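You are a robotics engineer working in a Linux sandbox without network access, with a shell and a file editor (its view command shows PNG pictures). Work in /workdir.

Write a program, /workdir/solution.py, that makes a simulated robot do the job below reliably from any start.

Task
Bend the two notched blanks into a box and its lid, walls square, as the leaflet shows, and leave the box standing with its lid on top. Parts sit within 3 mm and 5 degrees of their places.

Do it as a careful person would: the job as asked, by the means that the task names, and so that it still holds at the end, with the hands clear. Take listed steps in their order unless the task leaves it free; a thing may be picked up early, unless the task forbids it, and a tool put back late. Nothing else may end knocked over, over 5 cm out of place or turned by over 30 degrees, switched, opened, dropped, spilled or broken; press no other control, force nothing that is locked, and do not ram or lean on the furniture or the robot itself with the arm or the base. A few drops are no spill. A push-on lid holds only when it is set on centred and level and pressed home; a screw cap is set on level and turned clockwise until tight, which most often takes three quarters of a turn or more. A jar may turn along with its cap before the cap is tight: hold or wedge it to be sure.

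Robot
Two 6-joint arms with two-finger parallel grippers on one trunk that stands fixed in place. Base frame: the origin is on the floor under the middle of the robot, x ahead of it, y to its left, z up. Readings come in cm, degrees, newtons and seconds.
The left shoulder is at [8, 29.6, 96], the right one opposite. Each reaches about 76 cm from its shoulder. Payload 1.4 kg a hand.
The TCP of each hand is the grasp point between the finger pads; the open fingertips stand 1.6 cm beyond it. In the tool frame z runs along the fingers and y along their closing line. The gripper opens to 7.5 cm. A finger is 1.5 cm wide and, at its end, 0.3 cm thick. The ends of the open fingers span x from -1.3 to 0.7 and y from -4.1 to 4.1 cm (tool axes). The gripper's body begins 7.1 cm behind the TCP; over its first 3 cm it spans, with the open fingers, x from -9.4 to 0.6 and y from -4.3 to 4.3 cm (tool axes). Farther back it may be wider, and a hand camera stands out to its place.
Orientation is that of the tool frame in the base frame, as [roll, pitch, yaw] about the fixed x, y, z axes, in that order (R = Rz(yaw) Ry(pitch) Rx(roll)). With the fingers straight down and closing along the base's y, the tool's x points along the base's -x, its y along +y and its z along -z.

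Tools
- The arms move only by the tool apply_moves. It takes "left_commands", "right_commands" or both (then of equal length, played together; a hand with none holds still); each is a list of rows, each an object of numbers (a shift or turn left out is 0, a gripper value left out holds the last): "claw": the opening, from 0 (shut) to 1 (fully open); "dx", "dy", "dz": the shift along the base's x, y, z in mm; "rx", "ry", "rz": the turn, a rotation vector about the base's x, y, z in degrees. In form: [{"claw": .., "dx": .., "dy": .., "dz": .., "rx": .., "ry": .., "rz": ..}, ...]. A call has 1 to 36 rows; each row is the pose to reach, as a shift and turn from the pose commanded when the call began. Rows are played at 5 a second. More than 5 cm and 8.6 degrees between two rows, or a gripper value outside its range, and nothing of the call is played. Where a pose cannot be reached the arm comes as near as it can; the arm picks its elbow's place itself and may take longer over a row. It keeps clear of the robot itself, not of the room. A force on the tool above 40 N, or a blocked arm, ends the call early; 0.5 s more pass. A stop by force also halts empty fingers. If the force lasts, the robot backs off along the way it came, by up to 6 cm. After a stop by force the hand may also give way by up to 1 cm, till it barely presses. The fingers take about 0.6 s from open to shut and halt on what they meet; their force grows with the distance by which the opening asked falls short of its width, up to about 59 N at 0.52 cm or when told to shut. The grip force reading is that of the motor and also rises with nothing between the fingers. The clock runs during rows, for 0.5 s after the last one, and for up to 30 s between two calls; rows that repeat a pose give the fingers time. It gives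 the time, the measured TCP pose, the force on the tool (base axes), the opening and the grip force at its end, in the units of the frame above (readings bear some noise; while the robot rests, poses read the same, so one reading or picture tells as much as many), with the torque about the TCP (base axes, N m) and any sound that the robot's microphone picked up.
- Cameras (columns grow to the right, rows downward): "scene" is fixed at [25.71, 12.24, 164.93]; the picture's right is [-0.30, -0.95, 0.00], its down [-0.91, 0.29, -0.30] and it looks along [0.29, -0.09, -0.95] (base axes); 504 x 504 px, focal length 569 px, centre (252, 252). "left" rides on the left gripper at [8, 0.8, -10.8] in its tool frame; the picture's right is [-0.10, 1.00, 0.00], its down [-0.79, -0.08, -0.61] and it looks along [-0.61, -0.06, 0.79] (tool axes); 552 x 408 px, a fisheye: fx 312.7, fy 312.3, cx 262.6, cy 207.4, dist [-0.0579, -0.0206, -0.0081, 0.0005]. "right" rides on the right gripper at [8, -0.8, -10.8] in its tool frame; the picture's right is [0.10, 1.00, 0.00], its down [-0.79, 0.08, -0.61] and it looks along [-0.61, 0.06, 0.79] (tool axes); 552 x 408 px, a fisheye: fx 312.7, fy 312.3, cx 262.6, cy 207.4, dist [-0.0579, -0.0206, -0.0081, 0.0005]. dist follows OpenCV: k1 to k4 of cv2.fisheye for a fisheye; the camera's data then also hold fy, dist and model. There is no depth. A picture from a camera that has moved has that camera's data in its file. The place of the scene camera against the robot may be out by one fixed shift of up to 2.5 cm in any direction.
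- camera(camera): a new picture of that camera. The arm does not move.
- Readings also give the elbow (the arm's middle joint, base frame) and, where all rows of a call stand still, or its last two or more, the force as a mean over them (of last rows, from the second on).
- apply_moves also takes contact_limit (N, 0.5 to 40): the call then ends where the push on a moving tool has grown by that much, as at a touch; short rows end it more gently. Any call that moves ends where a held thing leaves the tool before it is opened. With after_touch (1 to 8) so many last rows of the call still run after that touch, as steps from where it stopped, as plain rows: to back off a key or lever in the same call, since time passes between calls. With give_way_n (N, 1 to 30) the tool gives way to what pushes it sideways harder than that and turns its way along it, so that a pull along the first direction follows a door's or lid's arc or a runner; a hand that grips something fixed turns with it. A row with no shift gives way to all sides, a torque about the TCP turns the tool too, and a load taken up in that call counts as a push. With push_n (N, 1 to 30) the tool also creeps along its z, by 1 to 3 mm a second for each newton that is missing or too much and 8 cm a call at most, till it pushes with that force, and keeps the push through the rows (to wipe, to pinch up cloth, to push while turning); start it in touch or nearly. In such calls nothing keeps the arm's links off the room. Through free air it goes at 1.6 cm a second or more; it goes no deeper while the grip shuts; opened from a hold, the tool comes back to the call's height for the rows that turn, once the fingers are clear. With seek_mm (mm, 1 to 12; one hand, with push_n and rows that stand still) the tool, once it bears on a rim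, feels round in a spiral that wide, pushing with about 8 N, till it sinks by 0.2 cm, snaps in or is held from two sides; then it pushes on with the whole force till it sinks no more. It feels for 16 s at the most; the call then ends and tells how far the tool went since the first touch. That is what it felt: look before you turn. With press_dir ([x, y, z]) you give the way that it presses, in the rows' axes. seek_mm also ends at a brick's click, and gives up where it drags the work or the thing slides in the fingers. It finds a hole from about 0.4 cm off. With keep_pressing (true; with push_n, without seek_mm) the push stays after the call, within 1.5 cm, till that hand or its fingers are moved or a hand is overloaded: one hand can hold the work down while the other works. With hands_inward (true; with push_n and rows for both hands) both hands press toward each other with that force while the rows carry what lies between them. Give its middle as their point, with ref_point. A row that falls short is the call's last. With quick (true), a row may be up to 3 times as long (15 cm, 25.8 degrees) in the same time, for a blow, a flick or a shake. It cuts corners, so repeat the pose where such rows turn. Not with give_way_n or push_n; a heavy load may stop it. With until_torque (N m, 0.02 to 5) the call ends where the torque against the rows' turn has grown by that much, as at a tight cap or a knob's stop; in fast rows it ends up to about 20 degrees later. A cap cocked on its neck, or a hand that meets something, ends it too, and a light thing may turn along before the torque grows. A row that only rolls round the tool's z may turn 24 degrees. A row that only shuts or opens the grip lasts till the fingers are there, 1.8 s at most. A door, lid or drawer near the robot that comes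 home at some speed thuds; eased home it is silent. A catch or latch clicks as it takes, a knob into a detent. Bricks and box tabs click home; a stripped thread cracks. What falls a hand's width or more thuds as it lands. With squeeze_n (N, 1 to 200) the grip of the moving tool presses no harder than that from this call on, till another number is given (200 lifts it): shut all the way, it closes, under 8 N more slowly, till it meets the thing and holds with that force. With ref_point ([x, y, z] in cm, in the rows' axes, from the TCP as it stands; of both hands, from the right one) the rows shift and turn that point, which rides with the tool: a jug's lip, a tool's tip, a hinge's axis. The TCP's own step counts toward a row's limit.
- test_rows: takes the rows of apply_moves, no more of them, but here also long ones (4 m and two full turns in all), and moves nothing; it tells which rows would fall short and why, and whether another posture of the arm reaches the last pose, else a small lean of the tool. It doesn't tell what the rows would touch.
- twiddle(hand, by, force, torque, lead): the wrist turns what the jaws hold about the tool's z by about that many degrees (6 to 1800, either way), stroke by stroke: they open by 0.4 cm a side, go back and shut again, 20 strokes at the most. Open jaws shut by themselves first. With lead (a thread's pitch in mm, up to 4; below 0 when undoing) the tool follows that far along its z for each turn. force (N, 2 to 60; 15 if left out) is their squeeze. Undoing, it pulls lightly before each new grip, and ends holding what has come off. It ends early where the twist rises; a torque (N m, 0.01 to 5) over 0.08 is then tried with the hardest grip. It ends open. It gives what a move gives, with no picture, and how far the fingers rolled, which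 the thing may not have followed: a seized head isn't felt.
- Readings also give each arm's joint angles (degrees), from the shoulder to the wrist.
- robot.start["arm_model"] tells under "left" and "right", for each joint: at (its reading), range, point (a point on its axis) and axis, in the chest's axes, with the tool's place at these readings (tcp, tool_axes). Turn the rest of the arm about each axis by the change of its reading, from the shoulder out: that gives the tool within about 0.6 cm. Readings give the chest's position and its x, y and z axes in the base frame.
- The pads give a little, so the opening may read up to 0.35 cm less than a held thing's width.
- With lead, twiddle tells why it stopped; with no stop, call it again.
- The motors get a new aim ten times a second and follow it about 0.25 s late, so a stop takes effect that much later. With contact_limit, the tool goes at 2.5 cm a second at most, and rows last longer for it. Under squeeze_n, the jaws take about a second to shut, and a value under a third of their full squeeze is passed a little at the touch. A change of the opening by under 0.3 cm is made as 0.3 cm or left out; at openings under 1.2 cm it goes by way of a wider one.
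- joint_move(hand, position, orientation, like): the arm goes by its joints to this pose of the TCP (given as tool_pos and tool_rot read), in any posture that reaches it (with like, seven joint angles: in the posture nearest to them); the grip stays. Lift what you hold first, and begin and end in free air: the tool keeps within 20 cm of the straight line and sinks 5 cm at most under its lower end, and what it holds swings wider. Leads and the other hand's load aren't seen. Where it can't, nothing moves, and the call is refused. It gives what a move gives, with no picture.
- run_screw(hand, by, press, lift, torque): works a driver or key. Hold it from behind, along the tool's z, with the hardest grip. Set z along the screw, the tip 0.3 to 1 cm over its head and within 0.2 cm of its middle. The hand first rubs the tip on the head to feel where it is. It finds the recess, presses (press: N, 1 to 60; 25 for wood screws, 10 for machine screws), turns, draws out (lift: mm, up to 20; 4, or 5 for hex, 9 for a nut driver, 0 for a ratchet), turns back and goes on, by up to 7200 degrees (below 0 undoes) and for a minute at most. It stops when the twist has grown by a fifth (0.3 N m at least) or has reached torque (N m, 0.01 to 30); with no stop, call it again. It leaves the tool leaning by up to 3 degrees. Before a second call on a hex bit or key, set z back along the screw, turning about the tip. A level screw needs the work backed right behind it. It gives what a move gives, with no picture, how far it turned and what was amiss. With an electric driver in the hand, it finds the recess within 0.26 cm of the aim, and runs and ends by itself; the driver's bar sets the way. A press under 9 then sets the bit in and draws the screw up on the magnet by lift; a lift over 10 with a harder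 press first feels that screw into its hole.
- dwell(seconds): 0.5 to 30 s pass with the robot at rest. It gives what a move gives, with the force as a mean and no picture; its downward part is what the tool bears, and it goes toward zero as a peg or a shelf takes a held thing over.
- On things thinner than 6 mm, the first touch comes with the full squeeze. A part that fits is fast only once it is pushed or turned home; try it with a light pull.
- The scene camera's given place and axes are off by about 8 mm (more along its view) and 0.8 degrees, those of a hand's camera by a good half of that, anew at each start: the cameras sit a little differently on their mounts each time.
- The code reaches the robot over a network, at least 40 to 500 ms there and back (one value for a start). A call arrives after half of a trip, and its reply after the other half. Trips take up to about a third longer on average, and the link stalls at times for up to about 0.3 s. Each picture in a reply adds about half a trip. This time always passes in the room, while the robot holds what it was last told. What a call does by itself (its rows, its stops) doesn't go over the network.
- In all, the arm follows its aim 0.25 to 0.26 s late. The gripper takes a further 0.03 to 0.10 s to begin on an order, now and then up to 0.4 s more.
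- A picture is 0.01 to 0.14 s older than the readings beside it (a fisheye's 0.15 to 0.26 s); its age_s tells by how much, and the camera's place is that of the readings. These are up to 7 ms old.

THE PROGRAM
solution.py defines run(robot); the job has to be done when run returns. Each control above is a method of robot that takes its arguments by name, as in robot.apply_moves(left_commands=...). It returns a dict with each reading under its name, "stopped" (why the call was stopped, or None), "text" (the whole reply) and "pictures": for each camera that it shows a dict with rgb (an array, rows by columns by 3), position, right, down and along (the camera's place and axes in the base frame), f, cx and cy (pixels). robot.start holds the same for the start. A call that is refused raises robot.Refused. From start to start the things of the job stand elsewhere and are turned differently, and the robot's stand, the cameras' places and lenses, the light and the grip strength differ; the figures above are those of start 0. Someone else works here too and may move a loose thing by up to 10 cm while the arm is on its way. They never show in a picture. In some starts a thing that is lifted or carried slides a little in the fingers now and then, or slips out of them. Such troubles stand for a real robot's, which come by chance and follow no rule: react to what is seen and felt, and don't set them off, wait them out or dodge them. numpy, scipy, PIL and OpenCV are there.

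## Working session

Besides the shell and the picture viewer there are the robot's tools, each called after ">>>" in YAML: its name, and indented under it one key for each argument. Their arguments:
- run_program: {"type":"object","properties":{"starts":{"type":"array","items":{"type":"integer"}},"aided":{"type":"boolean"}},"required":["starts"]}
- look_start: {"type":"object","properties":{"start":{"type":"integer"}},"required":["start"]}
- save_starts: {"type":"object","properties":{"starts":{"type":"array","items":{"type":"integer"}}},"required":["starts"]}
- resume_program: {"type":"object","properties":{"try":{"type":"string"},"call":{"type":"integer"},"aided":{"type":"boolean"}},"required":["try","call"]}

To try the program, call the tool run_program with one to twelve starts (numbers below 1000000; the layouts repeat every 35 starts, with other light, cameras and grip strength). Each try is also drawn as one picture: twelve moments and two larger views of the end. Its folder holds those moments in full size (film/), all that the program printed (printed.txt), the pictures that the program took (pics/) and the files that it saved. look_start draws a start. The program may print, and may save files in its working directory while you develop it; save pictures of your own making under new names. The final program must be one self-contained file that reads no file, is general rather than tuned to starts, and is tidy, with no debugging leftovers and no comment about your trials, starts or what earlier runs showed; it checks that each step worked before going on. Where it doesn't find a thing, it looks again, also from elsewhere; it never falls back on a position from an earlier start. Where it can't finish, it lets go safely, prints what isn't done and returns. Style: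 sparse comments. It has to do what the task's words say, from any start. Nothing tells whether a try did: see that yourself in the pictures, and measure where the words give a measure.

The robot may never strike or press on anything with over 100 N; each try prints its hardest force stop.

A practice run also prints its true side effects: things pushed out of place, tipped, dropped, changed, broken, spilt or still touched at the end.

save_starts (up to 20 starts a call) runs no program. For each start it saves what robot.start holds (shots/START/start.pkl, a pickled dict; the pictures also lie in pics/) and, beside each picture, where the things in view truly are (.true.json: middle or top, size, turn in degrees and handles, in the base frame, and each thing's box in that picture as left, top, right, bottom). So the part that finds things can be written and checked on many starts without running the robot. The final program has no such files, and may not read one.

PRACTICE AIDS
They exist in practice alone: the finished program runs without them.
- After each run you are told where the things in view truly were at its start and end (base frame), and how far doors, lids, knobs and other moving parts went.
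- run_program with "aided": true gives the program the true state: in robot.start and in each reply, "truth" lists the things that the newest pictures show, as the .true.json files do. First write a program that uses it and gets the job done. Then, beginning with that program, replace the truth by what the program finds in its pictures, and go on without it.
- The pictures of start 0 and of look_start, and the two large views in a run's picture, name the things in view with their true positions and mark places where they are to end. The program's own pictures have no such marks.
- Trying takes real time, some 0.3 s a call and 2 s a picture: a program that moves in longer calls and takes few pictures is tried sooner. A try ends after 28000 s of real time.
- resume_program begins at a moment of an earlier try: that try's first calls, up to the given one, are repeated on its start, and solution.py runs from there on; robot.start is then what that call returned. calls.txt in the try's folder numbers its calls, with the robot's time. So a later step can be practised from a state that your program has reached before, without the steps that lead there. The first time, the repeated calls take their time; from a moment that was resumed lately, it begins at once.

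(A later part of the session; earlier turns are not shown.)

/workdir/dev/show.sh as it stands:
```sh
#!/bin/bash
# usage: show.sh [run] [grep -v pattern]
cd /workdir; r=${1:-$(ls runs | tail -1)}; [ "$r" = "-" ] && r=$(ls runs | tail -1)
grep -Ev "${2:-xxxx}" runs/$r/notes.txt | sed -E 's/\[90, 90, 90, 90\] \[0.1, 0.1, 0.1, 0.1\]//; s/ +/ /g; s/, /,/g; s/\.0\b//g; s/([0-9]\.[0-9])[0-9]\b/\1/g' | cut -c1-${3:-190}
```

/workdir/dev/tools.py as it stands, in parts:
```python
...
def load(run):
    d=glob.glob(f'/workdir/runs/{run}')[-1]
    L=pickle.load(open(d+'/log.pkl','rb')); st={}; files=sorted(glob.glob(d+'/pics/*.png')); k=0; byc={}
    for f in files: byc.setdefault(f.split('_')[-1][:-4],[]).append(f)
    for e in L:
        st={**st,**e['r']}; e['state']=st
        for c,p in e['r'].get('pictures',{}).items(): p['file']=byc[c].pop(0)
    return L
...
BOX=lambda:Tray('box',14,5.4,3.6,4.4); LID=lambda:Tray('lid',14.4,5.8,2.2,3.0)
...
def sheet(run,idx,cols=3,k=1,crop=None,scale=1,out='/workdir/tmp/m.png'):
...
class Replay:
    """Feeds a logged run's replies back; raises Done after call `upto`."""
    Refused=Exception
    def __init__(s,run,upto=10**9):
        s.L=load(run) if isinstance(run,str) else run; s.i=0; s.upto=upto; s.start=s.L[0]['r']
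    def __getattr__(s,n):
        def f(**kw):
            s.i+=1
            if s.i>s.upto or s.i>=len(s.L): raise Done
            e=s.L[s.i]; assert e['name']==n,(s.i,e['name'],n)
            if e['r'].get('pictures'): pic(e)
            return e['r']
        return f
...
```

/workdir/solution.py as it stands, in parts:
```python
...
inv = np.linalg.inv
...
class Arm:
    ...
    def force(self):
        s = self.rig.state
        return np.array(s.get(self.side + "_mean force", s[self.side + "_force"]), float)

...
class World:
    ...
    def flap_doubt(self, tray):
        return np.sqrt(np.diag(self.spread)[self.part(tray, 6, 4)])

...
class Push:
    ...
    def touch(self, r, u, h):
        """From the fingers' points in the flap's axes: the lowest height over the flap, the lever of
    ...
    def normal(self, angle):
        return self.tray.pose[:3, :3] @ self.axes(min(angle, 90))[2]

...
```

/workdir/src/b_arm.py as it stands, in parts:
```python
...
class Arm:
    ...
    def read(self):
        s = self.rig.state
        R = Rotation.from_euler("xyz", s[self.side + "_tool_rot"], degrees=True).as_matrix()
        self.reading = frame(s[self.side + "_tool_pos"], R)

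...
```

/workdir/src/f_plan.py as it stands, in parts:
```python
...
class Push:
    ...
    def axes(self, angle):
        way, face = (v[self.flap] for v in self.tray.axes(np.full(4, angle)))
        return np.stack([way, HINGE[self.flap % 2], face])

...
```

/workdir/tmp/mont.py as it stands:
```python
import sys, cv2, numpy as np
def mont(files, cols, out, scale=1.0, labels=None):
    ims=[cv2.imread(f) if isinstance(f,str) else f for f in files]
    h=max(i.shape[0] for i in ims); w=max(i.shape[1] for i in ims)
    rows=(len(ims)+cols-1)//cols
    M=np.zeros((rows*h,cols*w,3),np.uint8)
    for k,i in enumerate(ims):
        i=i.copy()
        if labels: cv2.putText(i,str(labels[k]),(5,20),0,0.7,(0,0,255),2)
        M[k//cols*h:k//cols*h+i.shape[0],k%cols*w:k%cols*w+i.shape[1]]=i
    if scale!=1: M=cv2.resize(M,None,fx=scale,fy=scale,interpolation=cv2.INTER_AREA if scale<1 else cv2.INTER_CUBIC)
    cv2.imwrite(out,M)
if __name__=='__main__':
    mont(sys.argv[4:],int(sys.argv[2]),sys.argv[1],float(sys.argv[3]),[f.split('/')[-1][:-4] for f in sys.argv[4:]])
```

```bash
cd /workdir; for r in $(ls runs | tail -3); do echo == $r; dev/show.sh $r 'see| at |mount|home \[|entry|cheapest' 150; done
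```

```text
== 027_start1
[10] baulk 0.6 63.0 4.0
[14] box [45.5 9.7 80.0] 0.8 [-0. 0. -0. -0.]
[14] plan box [2.5 3. 2.9] 1 [-3,-9.1,-25,0.8,3,0] N 16/16 h 0.9/0.9 3 [9.8,-17.1,-26.9,0.4,3,0] N 17/18 h 1/1
[54] bent True [-0.0 56.0 -0. 56.1] [0.1 0.4 0.1 0.4] [array([0.,0.,0.]),array([0.,0.,0.])]
[61] TROUBLE the fingers met the box | 
[71] box [45.1 10.4 80.2] 1.4 [-0. 56. -0. 58.]
[78] TROUBLE the fingers met the box | 
[88] box [45.1 10.6 80.2] 1.3 [-0. 56. -0. 58.]
[96] TROUBLE the fingers met the box | 
[106] box [45.1 10.6 80.2 ] 1.3 [-0. 56. -0. 58.]
[114] TROUBLE the fingers met the box | 
[124] box [45.1 10.6 80.2] 1.2 [-0. 56. -0. 58.]
[131] TROUBLE the fingers met the box | 
[141] box [45.0 10.7 80.1] 1.4 [-0. 56. -0. 58.]
[150] TROUBLE the fingers met the box | 
[160] box [45.0 10.7 80.2] 1.4 [-0. 56. -0. 58.]
[168] TROUBLE the fingers met the box | 
[178] box [45.0 10.7 80.2] 1.5 [-0. 56. -0. 58.]
[185] TROUBLE the fingers met the box | 
[195] box [45.0 10.7 80.2] 1.6 [-0. 56. -0. 58.]
[204] TROUBLE the fingers met the box | 
[214] box [45.0 10.7 80.2] 1.7 [-0. 56. -0. 58.]
[223] TROUBLE the fingers met the box | 
== 027_start18
[10] baulk 0.6 59.5 -2.0
[14] box [41.0 14.3 80.2] -21.4 [-0. 0. 0. 0.]
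[14] plan box [2.5 3.3 3.1] 1 [-2,-8.7,-29.5,0.8,3,0] N 16/16 h 0.9/0.9 3 [3.3,-37.6,-23.3,0.5,3,0] N 17/18 h 1/1
[53] bent True [0 63.4 0 63.3] [41.4 14.5 80.4] -21 180 [41.4 14.6 78.2] [-0.0 61.8 -0.0 62.0] [0.1 0.4 0.1 0.4] [array([0.,0.,0.]),array([0.,0.,0.])]
[62] squeezed 5.3 55.9 [-1.3 0.9 15.1] [0 90.3 0 91.3] [41.4 14.5 80.4] -21 180 [41.4 14.6 78.2]
[65] plan box [2.5 2.8 3. ] 2 [19.6,-15.6,-72.2,0.4,2.9,-0.8] N 7/7 h 1/1 0 [32.7,-7.3,20.6,0.2,3.1,-0.8] N 7/6 h 1.1/1.5
[107] bent False [90.9 90.1 90.5 91.2] [41.4 14.5 80.4] -21 180 [41.4 14.6 78.2] [90. 90.1 82.7 90.1] [0.1 0.4 0.1 0.4] [array([0.,0.,0.]),array([0.,0
[134] bent False [90.9 90.1 90.6 91.1] [41.4 14.5 80.5] -21 180 [41.4 14.6 78.2] [90. 90.2 80.5 90.1] [0.1 0.4 0.1 0.4] [array([0.,0.,0.]),array([0.,0
[160] bent False [90.9 90.1 90.6 91.1] [41.4 14.5 80.4] -21 180 [41.4 14.6 78.2] [90. 90.3 81.3 90.1] [0.1 0.4 0.1 0.4] [array([0.,0.,0.]),array([0.,0
[186] bent False [90.9 90.1 90.6 91.1] [41.4 14.5 80.5] -21 180 [41.4 14.6 78.2] [90. 90.4 81.4 90.0] [0.1 0.4 0.1 0.4] [array([0.,0.,0.]),array([0.,0
[209] bent False [90.9 90 90.6 91.1] [41.4 14.5 80.5] -21 180 [41.4 14.6 78.2] [90. 90.4 81.2 90.0] [0.1 0.4 0.1 0.4] [array([0.,0.,0.]),array([0.,0.,
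[236] bent False [90.9 90 90.6 91.1] [41.4 14.5 80.5] -21 180 [41.4 14.6 78.2] [90. 90.5 81.4 90.0] [0.1 0.4 0.1 0.4] [array([0.,0.,0.]),array([0.,0.,
[236] TROUBLE the walls of the box did not bend [90.9 90 90.6 91.1] [41.4 14.5 80.5] -21 180 [41.4 14.6 78.2] | [0 0 0 0] [47.5 -0.8 79] -19 180 [47.5
[248] box [40.8 14.2 80.2 ] -21.9 [90. 91. 88. 90.]
[248] lid [46.8 -1.1 78.8] -19.3 [ 0. -0. 0. -0.]
[248] plan lid [5.8 4.3 3.7] 1 [-21.5,-18.8,7.7,0.1,1.8,0] N 26/29 h 0.7/0.7 3 [7.4,-6.3,18.2,0.8,1.8,0] N 24/29 h 0.7/0.7
[299] bent True [0 60.9 0 59.6] [47.5 -0.8 79] -19 180 [47.5 -0.8 77.5] [-0.0 61.5 -0.0 58.6] [0.2 0.4 0.2 0.4] [array([0.,0.,0.]),array([0.,0.,0.])]
[309] squeezed 5.8 56.4 [-0.2 -0.0 12.0] [0 88.2 0 89] [47.6 -0.8 79] -19 180 [47.5 -0.8 77.5]
[312] plan lid [2.8 7.2 5.4] 2 [6.7,-13.8,-89.9,0.4,1.8,-1.9] N 11/12 h 0.6/0.8 0 [43.5,-1.3,99.2,0.2,1.6,-1.9] N 13/14 h 0.6/1.3
[372] bent True [90. 93.2 90. 88.4] [0.1 0.4 0.1 0.4] [array([-0.2,0.9,0. ]),array([0.,0.,0.])]
[380] lid on? -4.9 0.0 
[380] turn left [31.7 6.2 88.9] [ 38. -14. 75.8] -45.0
[389] grasp 544 11.6 [-0.2 -0.0 0.2 ] 
[391] picked -0.3 [ 0.1 0.4 -1.5] 
[405] grasp 544 11.6 [-0.2 -0.7 -0.0] 
[419] lowered True [-2.4 -1.4 5.4] [-0.8 -0.3 0.5 0.0 -0.2 -0.2]
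[422] set down [ 38.1 -14.0 75.8 ] -45.4 
[432] grasp 595 12.9 [ 0.0 0.0 -0.0] [88.8 88.2 89.1 89.1] [47.5 -0.8 79.1] -19 180 [47.5 -0.8 77.5]
[434] picked -0.3 [ 0.6 0.4 -1.4] [88.8 88.3 89.1 89.1] [47.4 -0.9 83.5] -19 180 [47.5 -0.8 77.5]
[438] over [True] 0.0 ] [33 -18.1 85.9] -4 ] [39.2 -13.8 76] -4
[441] over [True,True] 0.1 ] [34.8 -15.8 84.5] -4 ] [39.2 -13.8 76] -4
[444] over [True,True,False] 0.2 ] [37.7 -14.3 83.6] -4 ] [39.2 -13.8 76] -4
[459] home 0.0 [88.8 89.3 89.1 89.9] [40.7 -13.8 79.7] -45 180 [47.5 -0.8 77.5] [90.8 91.2 90.5 91.9] [40.5 -13.8 76] -45 0 [41.4 14.6 78.2]
[469] lid on? -0.0 1.0 [88.8 89.3 89.1 89.9] [40.8 -13.7 79.7] -45 180 [47.5 -0.8 77.5]
== 027_start8
[16] baulk 0.7 67.7 0.0
[20] box [48. 12.2 80.3] -12.8 [-0. -0. -0. 0.]
[20] plan box [2.5 3.1 3.1] 1 [-3,-9.1,-25,0.8,3,0] N 16/16 h 0.9/0.9 3 [3,-31.9,-32.2,0.5,3.1,0] N 17/18 h 1/1
[59] bent True [-0.0 61.1 -0.0 62.4] [0.1 0.4 0.1 0.4] [array([0.,0.,0.]),array([0.,0.,0.])]
[69] squeezed 5.4 52.9 [ 0.5 0.0 14.1] 
[72] plan box [4.5 2.2 3.1] 0 [-30.5,-16.2,108.4,0.2,3,0] N 7/8 h 1.2/0.8 2 [22.4,-19.3,93.1,0.3,2.8,0] N 6/7 h 1.1/1
[151] bent False [59.9 89.6 76.5 90.6] [0.1 0.4 0.1 0.4] [array([0.,0.,0.]),array([0.,0.,0.])]
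[231] bent False [68.1 88.7 86.7 90.7] [0.1 0.4 0.1 0.4] [array([0.,0.,0.]),array([0.,0.,0.])]
[310] bent False [68.0 88.5 88.6 90.6] [0.1 0.4 0.1 0.4] [array([0.,0.,0.]),array([0.,0.,0.])]
[388] bent False [68.5 88.1 89.8 90.5] [0.1 0.4 0.1 0.4] [array([0.,0.,0.]),array([0.,0.,0.])]
[465] bent False [70.1 87.9 90. 90.5] [0.2 0.4 0.2 0.4] [array([0.,0.,0.]),array([0.,0.,0.])]
[543] bent False [72.6 87.7 89.9 90.4] [0.2 0.4 0.2 0.4] [array([0.,0.,0.]),array([0.,0.,0.])]
[543] TROUBLE the walls of the box did not bend | 
[555] box [47.2 13.0 79.9] -11.2 [85. 89. 89. 90.]
[555] lid [49.3 -6.7 78.4] -12.4 [-0. 0. -0. 0.]
[555] plan lid [5.3 4.9 3.6] 1 [0.1,-20.3,25.9,0.1,2,0] N 26/26 h 0.6/0.7 3 [20,-9.5,14.5,0.5,1.7,0] N 25/30 h 0.6/0.8
[606] bent True [0 65.6 0 61.5] [49 -7.9 79] -14 180 [49.3 -8 77.5] [-0.0 62.8 -0.0 61.7] [0.2 0.4 0.2 0.4] [array([0.,0.,0.]),array([0.,0.,0.])]
[618] squeezed 5.8 52.5 [-1.5 -1.0 7.4] [0 89.1 0 88.9] [49 -7.9 79] -14 180 -
[621] plan lid [2.8 5.1 4.2] 2 [-8.8,-14.5,-94.7,0.4,1.8,-1.9] N 11/12 h 0.7/0.8 0 [42.9,-11.6,4.4,0.2,1.8,-1.9] N 15/16 h 0.9/0.9
[672] bent False [6.8 89.1 23.3 88.9] [49 -7.8 79.1] -14 180 [49.3 -8 77.5] [ 9.6 89.1 22.1 88.3] [0.1 0.4 0.1 0.4] [array([0.,0.,0.]),array([ 0.3,-0.
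[720] bent True [91.8 89.1 90.7 88.9] [49.3 -7.9 79] -14 180 [49.3 -8 77.5] [90. 88.9 90. 87.8] [0.1 0.4 0.1 0.4] [array([0.,0.,0.]),array([ 0.3,-0.1,
[728] lid on? -5.0 0.4 [91.8 89.1 90.7 88.9] [49.3 -7.9 79] -14 180 [49.3 -8 77.5]
[728] turn left [43.1 3.5 91.2] [ 46. -18. 75.5] -180.0
[737] grasp 546 14.7 [ 0.2 -0.0 1.0] [83.5 89.5 91.8 90.6] [47.7 11.9 80.5] -12 180 [47.7 11.9 78.2]
[739] picked -0.1 [-0.0 0.5 -1.9] [83.5 89.6 91.8 90.7] [47.5 11.8 86.2] -12 180 [47.7 11.9 78.2]
[744] TROUBLE lost sight of the box [83.5 90.1 91.8 91.1] [43.5 2.9 91.5] -29 81 [47.7 11.9 78.2] | [91.8 89.1 90.7 88.9] [49.3 -7.9 79] -14 180 [49.3
[750] box [30.4 35.6 96.3] -1.8 [85. 90. 89. 90.]
[750] lid [49.3 -6.8 78.4] -12.7 [90. 89. 89. 88.]
[750] lid on? -21.4 0.4 [91.8 89.1 90.7 88.9] [49.3 -7.9 79] -14 180 [49.3 -8 77.5]
[750] turn left [46.5 4.9 96.2] [ 48. -18. 75.5] -180.0
[764] grasp 541 13.5 [-0.1 -0.4 0.0] [83.5 91.1 91.8 91.1] [46.6 4.3 96.4] -23 85 [47.7 11.9 78.2]
[783] lowered True [3.0 1.7 7.4 ] [ 0.2 -0.0 -0.0 0.1 -0.0 -0.7]
[786] set down [ 47.7 -17.9 75.0] -179.8 [83.5 91.1 91.8 91] [47.6 -18.9 76] 179 0 [47.7 11.9 78.2]
[794] grasp 594 14.2 [0.2 0.1 0.8] [91.8 89.1 90.6 88.9] [49.3 -7.9 79] -14 180 [49.3 -8 77.5]
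[796] picked -0.1 [ 1.4 1.1 -0.8] [91.8 89.2 90.6 89] [49.3 -8 83.5] -14 180 [49.3 -8 77.5]
[800] over [True] 0.1 ] [46.2 -26.4 85.6] -4 ] [47.6 -18.9 76] 17
[803] over [True,True] 0.1 ] [45.8 -23.2 84.4] -3 ] [47.6 -18.9 76] 17
[806] over [True,True,True] 0.1 ] [46.7 -20.2 83.6] -4 ] [47.6 -18.9 76] 17
[822] home 1.5 [91.8 90.6 90.6 89.7] [48.7 -18 81.8] -1 179 [49.3 -8 77.5] [83.6 91 91.8 91] [49.1 -17.9 76] 178 0 [47.7 11.9 78.2]
[826] home 0.4 [91.8 90.8 90.6 89.9] [48.8 -17.3 80.7] 0 171 [49.3 -8 77.5] [83.6 91 91.8 91] [49.3 -17.4 76] 180 0 [47.7 11.9 78.2]
[836] lid on? 1.1 8.0 [91.8 90.8 90.6 89.9] [48.8 -17.2 80.7] 0 171 [49.3 -8 77.5]
[836] TROUBLE the lid is not down on the box [83.6 91 91.8 91] [49.3 -17.4 76] 180 0 [47.7 11.9 78.2] | [91.8 90.8 90.6 89.9] [48.8 -17.2 80.7] 0 171 
[846] box [ 49.0 -16.2 75.1] -179.7 [84. 92. 89. 89.]
[846] lid [ 48.8 -16.2 79.9 ] -178.6 [88. 90. 89. 90.]
[846] lid on? 1.1 7.9 [91.8 90.8 90.6 89.9] [48.8 -17.2 80.7] 0 171 [49.3 -8 77.5]
[854] grasp 592 11.1 [1.4 0.6 1.3] [91.8 90.8 90.6 89.9] [48.8 -17.2 80.7] 0 171 [49.3 -8 77.5]
[856] picked 1.7 [ 0.2 -0.1 -1.6] [91.8 90.9 90.6 89.9] [48.6 -17.3 85.2] 0 171 [49.3 -8 77.5]
[858] picked 0.2 [ 0.0 0.3 -1.6] [91.8 90.9 90.6 89.9] [48.6 -17.4 86.7] 0 172 [49.3 -8 77.5]
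[862] over [True] 0.2 ] [47.7 -24.7 85.7] -3 ] [49.4 -17.4 76] 18
[865] over [True,True] 0.2 ] [47.6 -21.6 84.5] -3 ] [49.4 -17.4 76] 18
[868] over [True,True,False] 0.3 ] [48.5 -18.5 83.8] -3 ] [49.4 -17.4 76] 18
[884] home 1.2 [91.8 91.4 90.5 90.4] [50.2 -16.1 80.7] -1 171 [49.3 -8 77.5] [83.6 91 91.8 91] [50.9 -16.3 76] 179 0 [47.7 11.9 78.2]
[887] home 1.1 [91.8 91.5 90.5 90.4] [50.3 -15.7 80.7] 1 171 [49.3 -8 77.5] [83.6 91 91.8 91] [51 -15.9 76] -179 0 [47.7 11.9 78.2]
[889] home 1.2 [91.8 91.5 90.5 90.4] [50.1 -15.6 80.7] 0 171 [49.3 -8 77.5] [83.6 91 91.8 91] [50.8 -15.7 76] 179 0 [47.7 11.9 78.2]
[891] home 1.2 [91.8 91.6 90.5 90.5] [49.9 -15.6 80.7] 0 171 [49.3 -8 77.5] [83.6 91 91.8 91] [50.8 -15.7 76] 180 0 [47.7 11.9 78.2]
[894] home 1.1 [91.8 91.6 90.5 90.5] [50 -15.8 80.7] 0 171 [49.3 -8 77.5] [83.6 91 91.8 91] [50.8 -15.7 76] 180 0 [47.7 11.9 78.2]
[895] TROUBLE the lid does not go on [83.6 91 91.8 91] [50.8 -15.8 76] 180 0 [47.7 11.9 78.2] | [91.8 91.6 90.5 90.6] [50 -15.9 84.5] -1 171 [49.3 -8 
[901] box [ 51.1 -15.3 75.1 ] 179.7 [84. 92. 89. 90.]
[901] lid [ 31.1 -36.1 95.5] 179.3 [88. 90. 89. 90.]
[901] lid on? 16.8 11.9 [91.8 91.7 90.5 90.7] [30.4 -36.7 96.2] -2 159 [49.3 -8 77.5]
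[905] over [True] 0.1 ] [49.5 -23.7 86.1] -5 ] [50.8 -15.8 76] 18
[908] over [True,False] 0.2 ] [48.9 -20.2 84.9] -3 ] [50.8 -15.8 76] 18
[911] over [True,False,False] 0.3 ] [50.1 -17.4 83.8] -2 ] [50.8 -15.8 76] 18
[927] home 0.2 [91.5 92.1 90.5 91.3] [52.1 -15.2 80.6] -1 170 [49.3 -8 77.5] [83.4 91 91.8 91] [54 -15.2 76] 179 0 [47.7 11.9 78.2]
[937] lid on? 0.7 9.5 [91.5 92.2 90.5 91.3] [51.5 -14.4 80.6] -13 170 [49.3 -7.9 77.5]
[937] TROUBLE the lid is not down on the box [83.4 91 91.8 91] [53.5 -14.8 76] 168 0 [47.7 11.9 78.2] | [91.5 92.2 90.5 91.3] [51.5 -14.4 80.6] -13 17
[947] box [ 52.0 -14.2 75.2] 179.7 [84. 92. 89. 90.]
[947] lid [ 51.5 -13.3 79.6] 168.8 [88. 92. 89. 89.]
[947] lid on? 0.7 9.5 [91.5 92.2 90.5 91.3] [51.5 -14.4 80.6] -13 170 [49.3 -7.9 77.5]
[947] TROUBLE no clear way to set the box down [83.4 91 91.8 91] [53.5 -14.8 76] 168 0 [47.7 11.9 78.2] | [91.5 92.2 90.5 91.3] [51.5 -14.4 80.6] -13 
[957] box [ 52.0 -14.2 75.2] 179.7 [84. 92. 89. 90.]
[957] lid [ 51.5 -13.3 79.6] 168.7 [88. 92. 89. 89.]
[957] lid on? 0.7 9.5 [91.5 92.2 90.5 91.3] [51.5 -14.4 80.6] -13 170 [49.3 -7.9 77.5]
[957] TROUBLE no clear way to set the box down [83.4 91 91.8 91] [53.5 -14.8 76] 168 0 [47.7 11.9 78.2] | [91.5 92.2 90.5 91.3] [51.5 -14.4 80.6] -13 
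[967] box [ 52.0 -14.2 75.2] 179.7 [84. 92. 89. 90.]
[967] lid [ 51.6 -13.3 79.6] 168.6 [88. 92. 89. 89.]
[967] lid on? 0.7 9.5 [91.5 92.2 90.5 91.3] [51.5 -14.4 80.6] -13 170 [49.3 -7.9 77.5]
[967] TROUBLE no clear way to set the box down [83.4 91 91.8 91] [53.5 -14.8 76] 168 0 [47.7 11.9 78.2] | [91.5 92.2 90.5 91.3] [51.5 -14.4 80.6] -13 
[977] box [ 52.0 -14.2 75.2] 179.7 [84. 92. 89. 90.]
[977] lid [ 51.6 -13.4 79.6] 168.6 [88. 92. 89. 89.]
[977] lid on? 0.7 9.5 [91.5 92.2 90.5 91.3] [51.5 -14.4 80.6] -13 170 [49.3 -7.9 77.5]
[977] TROUBLE no clear way to set the box down [83.4 91 91.8 91] [53.5 -14.8 76] 168 0 [47.7 11.9 78.2] | [91.5 92.2 90.5 91.3] [51.5 -14.4 80.6] -13 
[987] box [ 52.0 -14.2 75.2] 179.7 [84. 92. 89. 90.]
[987] lid [ 51.6 -13.3 79.6] 168.6 [88. 92. 89. 89.]
[987] lid on? 0.8 9.5 [91.5 92.2 90.5 91.3] [51.5 -14.4 80.6] -13 170 [49.3 -7.9 77.5]
[987] TROUBLE no clear way to set the box down [83.4 91 91.8 91] [53.5 -14.8 76] 168 0 [47.7 11.9 78.2] | [91.5 92.2 90.5 91.3] [51.5 -14.4 80.6] -13 
```

```bash
cd /workdir; dev/show.sh 027_start18 xxxx 170 | awk -F'[][]' '$2>=66 && $2<=107' | cut -c1-135; echo; dev/show.sh 027_start8 xxxx 170 | awk -F'[][]' '$2>=72 && $2<=112' | grep -v see | cut -c1-120;  dev/show.sh 027_start8 xxxx 170 | awk -F'[][]' '$2>=140 && $2<=151' | cut -c1-120
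```

```text
[69] see l box 80 175 chi 2 [-0.1,-0.1,0.3,-0.2,0.1,-0] [0,90,0,90]
[70] see r box 92 117 chi 5 [0,-0.4,-0.4,0.4,-0.2,-0.1] [0,90,0,91]
[78] see l box 87 175 chi 0 [0.2,-0.1,-0.1,-0,-0,-0.1] [-2,90,-2,91]
[79] see r box 92 119 chi 4 [0.4,-0.2,0.4,-0.1,0.2,0] [1,90,0,91]
[79] l at -1.1 r 3.1 hold 0.7 [ 0.2 -0.1] F [-1. -0. 1.] | [ 1. 90. -0. 91.]
[79] r at -0.4 r 2.8 hold 0.9 [ 0.1 -0. ] F [1. 1. 5.] | [0.6 90.3 4.5 91.3] [41.4 14.5 80.4] -21 180 [41.4 14.6 78.2]
[81] see l box 91 181 chi 2 [0.5,0.4,-0.4,-0.2,-0.1,-0.2] [5,90,5,91]
[82] see r box 93 123 chi 5 [0,0.5,0.7,0,0.1,-0.1] [9,90,6,91]
[82] l at 7.7 r 3.0 hold 0.8 [ 0.2 -0.1] F [-0. -1. 5.] | [ 9. 90. 6. 91.]
[82] r at 7.2 r 2.7 hold 1.0 [ 0.1 -0.1] F [-1. -3. 7.] | [10.3 90.3 15.4 91.2] [41.4 14.5 80.4] -21 180 [41.4 14.6 78.2]
[84] see l box 94 162 chi 1 [0.5,0.3,-0.3,0,-0.1,-0.2] [25,90,17,91]
[85] see r box 93 149 chi 2 [0.3,0.3,0.8,-0,0,0.1] [27,90,17,91]
[85] l at 17.1 r 3.0 hold 0.8 [ 0.1 -0.2] F [0. 2. 7.] | [27. 90. 17. 91.]
[85] r at 24.5 r 2.7 hold 1.0 [-0. -0.2] F [-2. -3. 6.] | [28 90.2 26.7 91.2] [41.4 14.5 80.4] -21 180 [41.4 14.6 78.2]
[87] see l box 95 182 chi 2 [0.4,0.5,0,0,0,0] [23,90,31,91]
[88] see r box 90 144 chi 17 [0.2,0.2,0.1,0,0,-0.1] [32,90,27,90]
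[88] l at 29.3 r 2.7 hold 0.9 [ 0.2 -0.2] F [-0. 2. 7.] | [32. 90. 27. 90.]
[88] r at 29.8 r 2.7 hold 1.0 [-0. -0.1] F [-2. -3. 5.] | [34.3 90.2 40 91.2] [41.4 14.5 80.4] -21 180 [41.4 14.6 78.2]
[90] see l box 100 202 chi 4 [0.5,1,0.2,0.1,-0,-0.2] [42,90,50,90]
[91] see r box 86 142 chi 1 [-0.1,-0.4,-0.6,0,0.1,-0.1] [46,90,50,90]
[91] l at 44.0 r 2.6 hold 0.9 [ 0.1 -0.3] F [0. 3. 7.] | [46. 90. 50. 90.]
[91] r at 43.7 r 2.9 hold 0.8 [0.1 0. ] F [-2. -3. 4.] | [46.9 90.2 55.4 91.2] [41.4 14.5 80.4] -21 180 [41.4 14.6 78.2]
[93] see l box 96 178 chi 1 [0.1,0.2,0.4,-0.1,0.1,0] [57,90,72,90]
[94] see r box 89 126 chi 0 [-0.2,0.1,0.1,0,0.1,-0] [59,90,72,90]
[94] l at 64.5 r 2.5 hold 0.8 [-0.1 -0.8] F [-0. 1. 8.] | [59. 90. 72. 90.]
[94] r at 57.4 r 2.7 hold 1.0 [ 0. -0.1] F [-2. -4. 4.] | [60.4 90.2 74.3 91.2] [41.4 14.5 80.4] -21 180 [41.4 14.6 78.2]
[96] see l box 93 148 chi 0 [-0.1,0.1,-0,0.1,0,-0] [70,90,80,90]
[97] see r box 97 135 chi 0 [0,0,-0,-0,0.1,-0.1] [71,90,80,90]
[97] l at 73.3 r 2.6 hold 0.7 [-0. -0.7] F [-1. -0. 7.] | [71. 90. 80. 90.]
[97] r at 69.9 r 2.9 hold 1.1 [0.1 0.1] F [-1. -4. 3.] | [72.1 90.2 82.8 91.2] [41.4 14.5 80.4] -21 180 [41.4 14.6 78.2]
[99] see l box 100 132 chi 1 [0.2,-0,0.4,0.1,0.1,-0] [80,90,88,90]
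[100] see r box 91 125 chi 0 [-0,0.1,-0,0,-0,-0] [82,90,88,90]
[100] l at 80.6 r 2.9 hold 0.7 [ 0.3 -0.4] F [-0. -1. 6.] | [82. 90. 88. 90.]
[100] r at 81.2 r 2.8 hold 1.3 [0. 0.] F [-1. 0. 5.] | [82.5 90.1 90.1 91.2] [41.4 14.5 80.5] -21 180 [41.4 14.6 78.2]
[101] home [10,10] [-1,7] [91 90.1 90.2 91.2] [41.4 14.5 80.5] -21 180 [41.4 14.6 78.2]
[102] home [10,10] [-2,0] [91 90.1 90.5 91.2] [41.4 14.5 80.4] -21 180 [41.4 14.6 78.2]
[103] see l box 100 118 chi 1 [0.2,0.2,0.1,-0.1,0.1,-0.1] [90,90,88,90]
[104] see r box 91 122 chi 0 [-0,0,0.1,-0,0.1,-0] [90,90,88,90]
[104] l at 82.7 r 3.2 hold 0.6 [ 0.5 -0.1] F [ 0. 0. 12.] | [90. 90. 88. 90.]
[104] r at 90.7 r 3.1 hold 1.4 [ 0.2 -0.1] F [-1. 2. 10.] | [91 90.1 90.5 91.2] [41.4 14.5 80.4] -21 180 [41.4 14.6 78.2]
[107] bent False [90.9 90.1 90.5 91.2] [41.4 14.5 80.4] -21 180 [41.4 14.6 78.2] [90. 90.1 82.7 90.1] [0.1 0.4 0.1 0.4] [array([0.,0.,0

[72] plan box [4.5 2.2 3.1] 0 [-30.5,-16.2,108.4,0.2,3,0] N 7/8 h 1.2/0.8 2 [22.4,-19.3,93.1,0.3,2.8,0] N 6/7 h 1.1/1
[91] l at -5.0 r 3.0 hold 0.8 [ 0.4 -0.2] F [3. 1. 5.] | [ 2. 90. -0. 91.]
[91] r at 0.2 r 3.0 hold 0.9 [ 0.1 -0. ] F [-0. 2. 6.] | 
[94] l at 0.4 r 3.0 hold 0.9 [ 0.3 -0.2] F [0. 1. 7.] | [ 9. 90. 7. 91.]
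[94] r at 6.4 r 3.0 hold 0.9 [ 0.1 -0.1] F [-0. 2. 5.] | 
[97] l at 15.7 r 2.9 hold 1.2 [ 0.1 -0.2] F [ 2. -0. 6.] | [22. 90. 14. 91.]
[97] r at 12.0 r 3.0 hold 0.9 [ 0.1 -0.1] F [ 0. -0. 7.] | 
[100] l at 22.4 r 2.7 hold 1.3 [-0. -0.3] F [-2. -1. 6.] | [34. 90. 24. 91.]
[100] r at 23.1 r 2.6 hold 1.0 [ 0. -0.1] F [-0. 0. 7.] | 
[103] l at 24.5 r 2.7 hold 1.3 [-0. -0.3] F [-2. -1. 8.] | [36. 90. 39. 91.]
[103] r at 38.0 r 2.6 hold 1.0 [-0. -0.] F [-1. -1. 7.] | 
[106] l at 27.0 r 2.5 hold 1.1 [ 0.1 -0.2] F [-1. 0. 10.] | [40. 90. 39. 91.]
[106] r at 38.2 r 2.6 hold 1.0 [-0. -0.] F [1. 0. 7.] | 
[109] l at 33.0 r 1.7 hold 1.2 [-0. -0.2] F [-2. -0. 9.] | [51. 90. 40. 91.]
[109] r at 39.1 r 2.6 hold 1.0 [-0. -0.1] F [-0. 2. 6.] | 
[112] l at 36.1 r 1.7 hold 1.2 [-0.1 -0.1] F [ 1. 1. 11.] | [56. 90. 40. 91.]
[112] r at 42.2 r 2.6 hold 0.9 [-0. -0.2] F [0. 0. 8.] | 
[141] see l box 93 156 chi 4 [0,0.1,-0,0.1,0,-0] [77,90,76,91]
[142] see r box 94 251 chi 0 [-0,0,-0,-0,-0,0] [77,90,76,91]
[142] l at 59.2 r 1.6 hold 1.2 [-0.4 -0.1] F [-3. 2. 14.] | [77. 90. 76. 91.]
[142] r at 76.0 r 2.7 hold 1.0 [-0.1 -0. ] F [-1. -0. 6.] | 
[144] see l box 93 155 chi 3 [0.1,-0,-0,-0,-0,0] [77,90,76,91]
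[145] see r box 93 247 chi 0 [0,0,0,-0,0,0] [78,90,77,91]
[145] l at 59.8 r 1.6 hold 1.2 [-0.4 -0.1] F [-1. 3. 15.] | [78. 90. 77. 91.]
[145] r at 76.3 r 2.7 hold 1.0 [-0. -0.] F [-0. 0. 6.] | 
[147] see l box 95 158 chi 2 [-0.1,0.2,0,-0.1,-0,-0] [78,90,76,91]
[148] see r box 95 255 chi 0 [-0,-0,0,-0,0,0] [78,90,77,91]
[148] l at 59.9 r 1.6 hold 1.2 [-0.3 -0.1] F [ 1. 3. 16.] | [78. 90. 77. 91.]
[148] r at 76.5 r 2.6 hold 1.0 [-0.1 -0. ] F [-0. -2. 6.] | 
[151] bent False [59.9 89.6 76.5 90.6] [0.1 0.4 0.1 0.4] [array([0.,0.,0.]),array([0.,0.,0.])]
```

```bash
cd /workdir; python3 - <<'E'
exec(open('/workdir/dev/tools.py').read())
L=load('027_start18'); a=[i for i in range(95,107) if L[i]['name']=='camera'][-2:]
sheet(L,a,2,k=2,crop=(0,300,60,480),out='/workdir/tmp/a.png')
L=load('027_start8'); a=[i for i in range(130,151) if L[i]['name']=='camera'][-2:]
sheet(L,a,2,k=2,crop=(0,300,60,480),out='/workdir/tmp/b.png')
cv2.imwrite('/workdir/tmp/m.png',np.vstack([cv2.imread('/workdir/tmp/a.png'),cv2.imread('/workdir/tmp/b.png')]))
E
```

```text
(no output)
```

View /workdir/tmp/m.png

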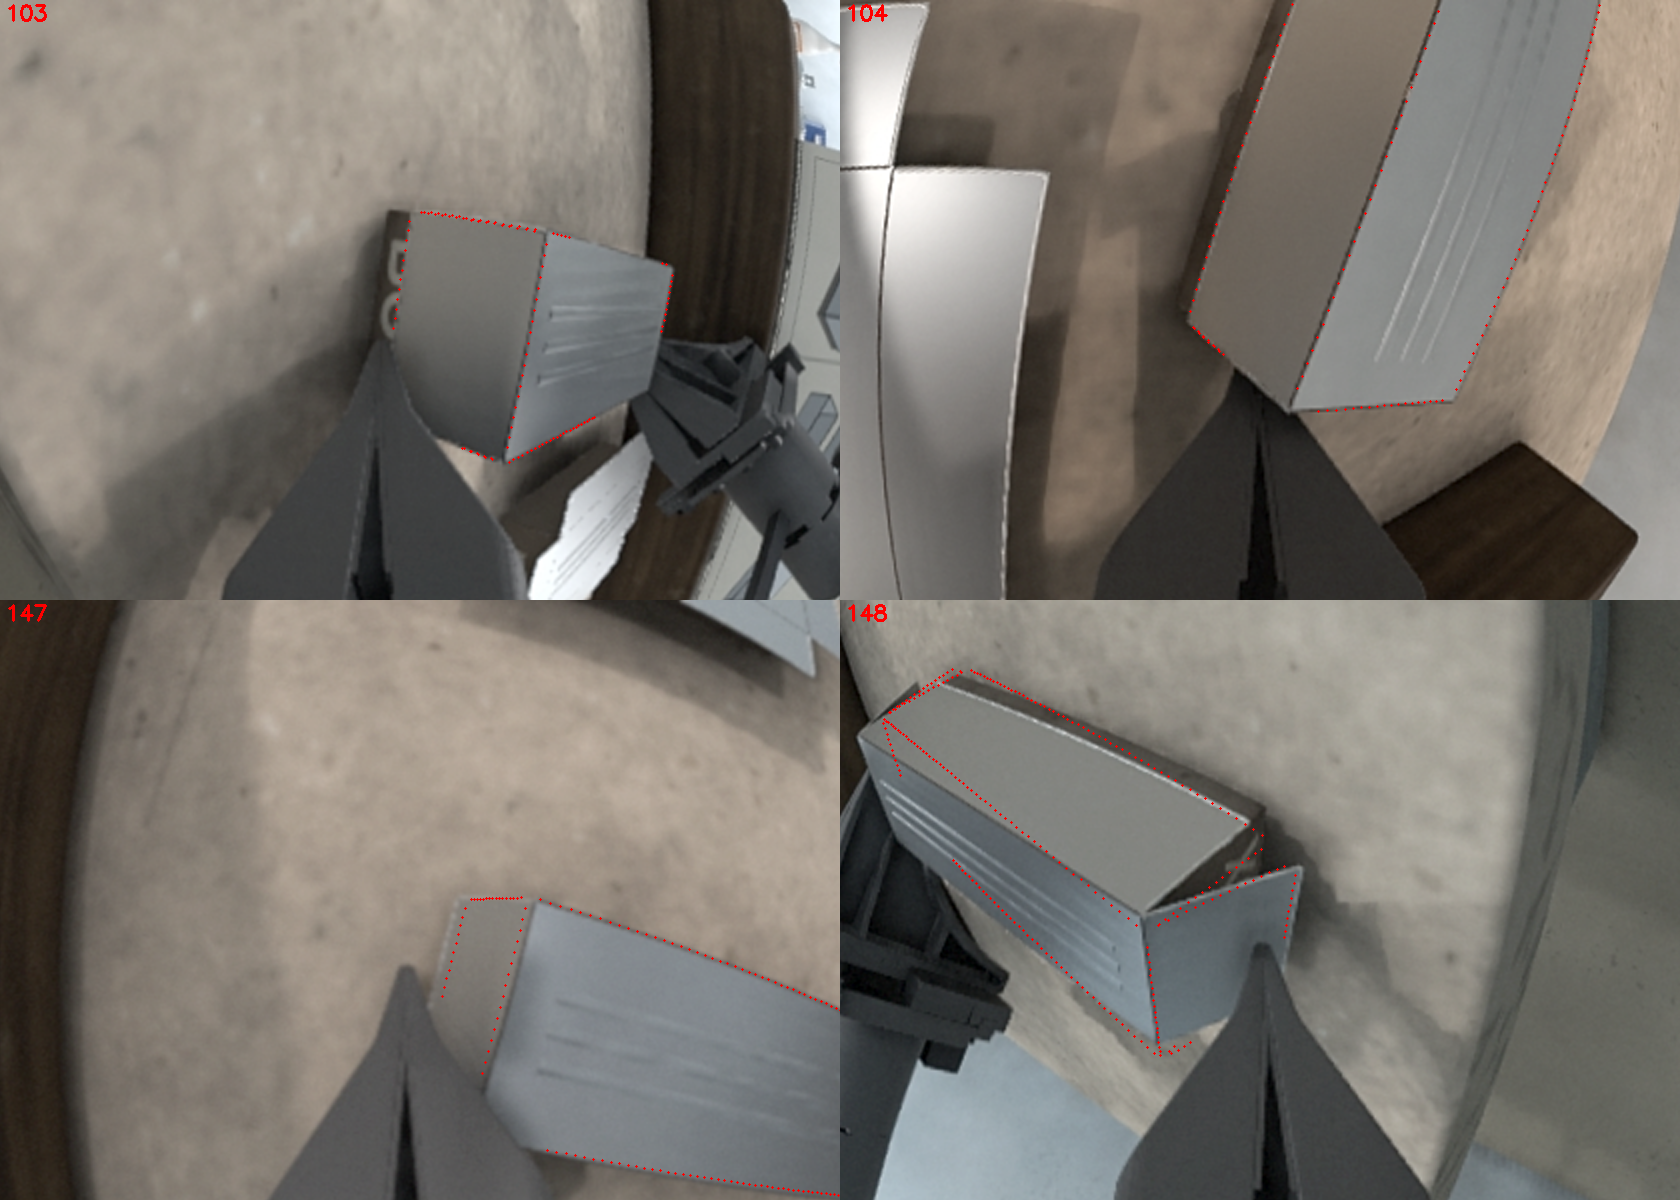

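```bash
cd /workdir; ls runs/027_start8/pics | wc -l; python3 - <<'E'
exec(open('/workdir/dev/tools.py').read())
L=load('027_start8'); print(sum(len(e['r'].get('pictures',{})) for e in L))
E
ls runs/027_start8/pics | head -8; ls runs/027_start8/pics | tail -3
cat > tmp/g1.py <<'E'
exec(open('/workdir/dev/tools.py').read())
from multiprocessing import Pool
def one(run):
    G={}; exec(compile(open(f'/workdir/runs/{run}/solution.py').read(),'sol','exec'),G)
    out=[]; f=G['Job'].follow
    def follow(self,tray,pushes):
        t=f(self,tray,pushes); tr=G['told'](tray)
        tr=[None if x=='-' else float(x) for x in tr[1:tr.index(']')].split()] if tr else [None]*4
        for arm,p in pushes.items():
            out.append(dict(run=run,name=tray.name,flap=p.flap,form=p.form,X=inv(tray.pose)@arm.pose,geo=t[arm].angle,vis=tray.angles[p.flap],doubt=self.world.flap_doubt(tray)[p.flap],true=tr[p.flap],felt=arm.force@p.normal(t[arm].angle)))
        return t
    G['Job'].follow=follow
    try: G['_run'](G['Proxy'](Replay(run,{'027_start18':372,'027_start8':150}.get(run,10**9))))
    except BaseException as e: print(run,repr(e)[:80],len(out))
    return out
with Pool(2) as p: D=sum(p.map(one,sys.argv[1:]),[])
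pickle.dump(D,open('/workdir/tmp/touch.pkl','wb'))
E
time python3 tmp/g1.py 027_start18 018_start14 027_start8 027_start1 017_start14 | grep -v "^Looking"
```

```text
896
448
000_left.json
000_left.png
000_right.json
000_right.png
000_scene.json
000_scene.png
002_left.json
002_left.png
995_left.png
996_right.json
996_right.png
Not done: the walls of the box are not all bent square; the walls of the lid are not all bent square; the lid is not seen to be on the standing box
017_start14 AttributeError("'tuple' object has no attribute 'angle'") 0
027_start18 Done() 96
Not done: the walls of the box are not all bent square; the walls of the lid are not all bent square; the lid is not seen to be on the standing box
real	2m2.621s
user	3m57.023s
sys	0m1.934s
```

```bash
cd /workdir; sed -i "s|files=sorted(glob.glob(d+'/pics/\*.png'))|files=sorted(glob.glob(d+'/pics/*.png'),key=lambda f:int(f.split('/')[-1].split('_')[0]))|; s|    Refused=Exception|    class Refused(Exception): pass|" dev/tools.py
sed -i "s|'027_start8':150|'027_start8':720|" tmp/g1.py
time python3 tmp/g1.py 027_start8 027_start18 018_start14 027_start1 | grep -v "^Looking"
python3 - <<'E'
exec(open('/workdir/dev/tools.py').read())
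D=pickle.load(open('tmp/touch.pkl','rb'))
from collections import defaultdict
G=defaultdict(list)
for d in D:
    if d['felt']<3.5: continue
    t=BOX() if d['name']=='box' else LID(); a=d['true'] if d['true'] is not None else d['vis']
    if a<3: continue
    face=t.axes(np.full(4,a))[1][d['flap']]; n=-d['X'][:3,:3].T@face
    G[(d['run'][-7:],d['name'],d['flap'])].append((a,a-d['geo'],*n,d['true'] is not None,a-d['vis']))
for k,v in G.items():
    v=np.array(v); v=v[np.argsort(v[:,0])]; v=v[np.unique(np.searchsorted(v[:,0],[15,40,60,75,88]).clip(0,len(v)-1))]
    print(k,int(v[0,5]),' | '.join('%.0f: %+.0f(%+.0f) n %.1f %.1f %.1f'%(r[0],r[1],r[6],*r[2:5]) for r in v))
E
```

```text
027_start18 Done() 96
Not done: the walls of the box are not all bent square; the walls of the lid are not all bent square; the lid is not seen to be on the standing box
027_start8 Done() 312
('_start8', 'box', 1) 0 22: +1(+0) n 0.1 -0.1 1.0 | 47: +2(+0) n 0.1 -0.2 1.0 | 64: +3(+0) n 0.1 -0.2 1.0
('_start8', 'box', 3) 0 26: +1(+0) n 0.6 -0.1 0.8 | 45: +3(+0) n 0.6 0.0 0.8 | 63: +1(+0) n 0.6 0.2 0.8
('_start8', 'box', 0) 0 22: +7(+0) n -0.6 0.4 0.7 | 51: +18(+0) n -0.6 0.7 0.4 | 61: +20(+0) n -0.5 0.8 0.3 | 76: +19(+0) n -0.4 0.9 0.1 | 82: +9(+0) n -0.4 0.9 0.1
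('_start8', 'box', 2) 0 24: +1(+0) n 0.4 0.0 0.9 | 40: +1(+0) n 0.4 -0.2 0.9 | 67: +1(+0) n 0.3 -0.5 0.8 | 76: +0(+0) n 0.3 -0.6 0.8 | 88: +1(+0) n 0.3 -0.7 0.7
('_start8', 'lid', 3) 1 16: -2(-2) n 0.2 -0.2 1.0 | 46: +4(+1) n 0.2 0.1 1.0 | 61: -0(-3) n 0.1 0.2 1.0
('_start8', 'lid', 1) 1 22: +3(+1) n 0.5 -0.2 0.9 | 42: +4(+5) n 0.5 -0.5 0.7 | 66: +3(+3) n 0.5 -0.7 0.4
('_start8', 'lid', 2) 1 16: +2(-2) n 0.1 -0.1 1.0 | 43: +1(+1) n 0.1 0.2 1.0 | 62: +0(+1) n 0.2 0.3 0.9 | 91: +5(+2) n 0.2 0.6 0.8
('_start8', 'lid', 0) 1 16: -0(-1) n 0.4 -0.6 0.7 | 53: +2(+2) n 0.8 -0.4 0.4 | 63: +2(-1) n 0.9 -0.3 0.3 | 77: +2(-0) n 1.0 -0.2 0.2 | 92: +3(+4) n 1.0 -0.1 0.0
('start18', 'box', 1) 1 19: +0(+1) n 0.1 -0.1 1.0 | 45: +2(-1) n 0.0 -0.2 1.0 | 63: +2(-1) n 0.0 -0.3 1.0
('start18', 'box', 3) 1 22: -3(-4) n 0.6 -0.1 0.8 | 44: +3(+1) n 0.7 0.1 0.7 | 63: +1(+1) n 0.7 0.2 0.7
('start18', 'box', 2) 1 15: +8(+9) n -0.3 -0.2 0.9 | 40: +11(+13) n -0.4 0.1 0.9 | 74: +10(+2) n -0.4 0.5 0.8 | 83: +9(+3) n -0.4 0.5 0.7 | 90: +9(+2) n -0.4 0.6 0.7
('start18', 'box', 0) 1 28: +3(+1) n 0.6 -0.3 0.7 | 47: +3(+1) n 0.8 -0.1 0.6 | 60: +3(+1) n 0.9 -0.0 0.5 | 82: +1(+1) n 1.0 0.2 0.2 | 91: +1(+1) n 1.0 0.2 0.1
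('start18', 'lid', 1) 1 18: +1(-0) n 0.3 0.1 0.9 | 42: -1(+1) n 0.3 -0.2 0.9 | 61: -1(+1) n 0.3 -0.5 0.8
('start18', 'lid', 3) 1 27: -1(-4) n 0.1 -0.0 1.0 | 40: -15(+10) n 0.1 -0.1 1.0 | 60: +1(+1) n 0.1 0.1 1.0
('start18', 'lid', 2) 1 20: +10(+10) n -0.1 0.0 1.0 | 46: +6(+3) n -0.1 0.3 0.9 | 63: +6(+1) n -0.1 0.4 0.9 | 83: +9(-0) n -0.1 0.7 0.7 | 89: -10(-1) n -0.1 0.7 0.7
('start18', 'lid', 0) 1 20: +1(+4) n 0.6 0.4 0.7 | 50: -5(+24) n 0.4 0.8 0.5 | 62: -2(+0) n 0.3 0.8 0.4 | 76: -2(+1) n 0.2 0.9 0.3 | 89: +1(-0) n 0.0 1.0 0.2
('start14', 'box', 1) 1 17: +0(+0) n 0.0 0.0 1.0 | 48: +1(+0) n 0.3 0.3 0.9 | 60: +1(+0) n 0.4 0.4 0.8
('start14', 'box', 3) 1 23: +3(+1) n 0.2 -0.0 1.0 | 40: +1(+1) n 0.3 0.1 0.9 | 60: +1(+1) n 0.4 0.3 0.9
('start14', 'box', 2) 1 16: +3(+1) n 0.3 -0.2 0.9 | 52: +2(+1) n 0.2 -0.4 0.9 | 64: +1(+0) n 0.2 -0.5 0.9 | 78: -0(+0) n 0.2 -0.5 0.8 | 90: +0(+1) n 0.2 -0.6 0.8
('start14', 'box', 0) 1 24: +3(+3) n 0.6 -0.5 0.7 | 54: +2(+1) n 0.9 -0.2 0.5 | 69: +1(+1) n 0.9 -0.1 0.3 | 80: +2(-10) n 1.0 0.0 0.2 | 90: -0(-0) n 0.7 -0.6 0.3
('start14', 'lid', 1) 1 22: +3(+2) n 0.5 0.2 0.9 | 41: +6(+3) n 0.6 -0.0 0.8 | 64: +6(+3) n 0.6 -0.3 0.8 | 66: +5(+2) n 0.6 -0.3 0.8
('start14', 'lid', 3) 1 16: -4(-2) n 0.2 0.1 1.0 | 61: -6(-4) n 0.1 0.4 0.9
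('start14', 'lid', 2) 1 28: +0(+2) n 0.2 -0.1 1.0 | 43: +2(+2) n 0.2 -0.2 0.9 | 74: -1(+1) n 0.2 -0.6 0.8 | 90: -1(+1) n 0.2 -0.6 0.7
('start14', 'lid', 0) 1 15: +2(-1) n 0.5 0.4 0.8 | 61: +5(+2) n 0.9 -0.1 0.5 | 89: +3(+38) n 0.9 -0.4 0.2
('_start1', 'box', 1) 0 24: +2(+0) n 0.1 -0.1 1.0 | 40: +5(+0) n 0.1 -0.2 1.0 | 53: -3(+0) n 0.1 -0.1 1.0
('_start1', 'box', 3) 0 21: -1(+0) n 0.2 -0.1 1.0 | 41: +2(+0) n 0.4 0.1 0.9 | 57: +1(+0) n 0.4 0.3 0.9
real	3m19.917s
user	6m25.210s
sys	0m2.128s
```

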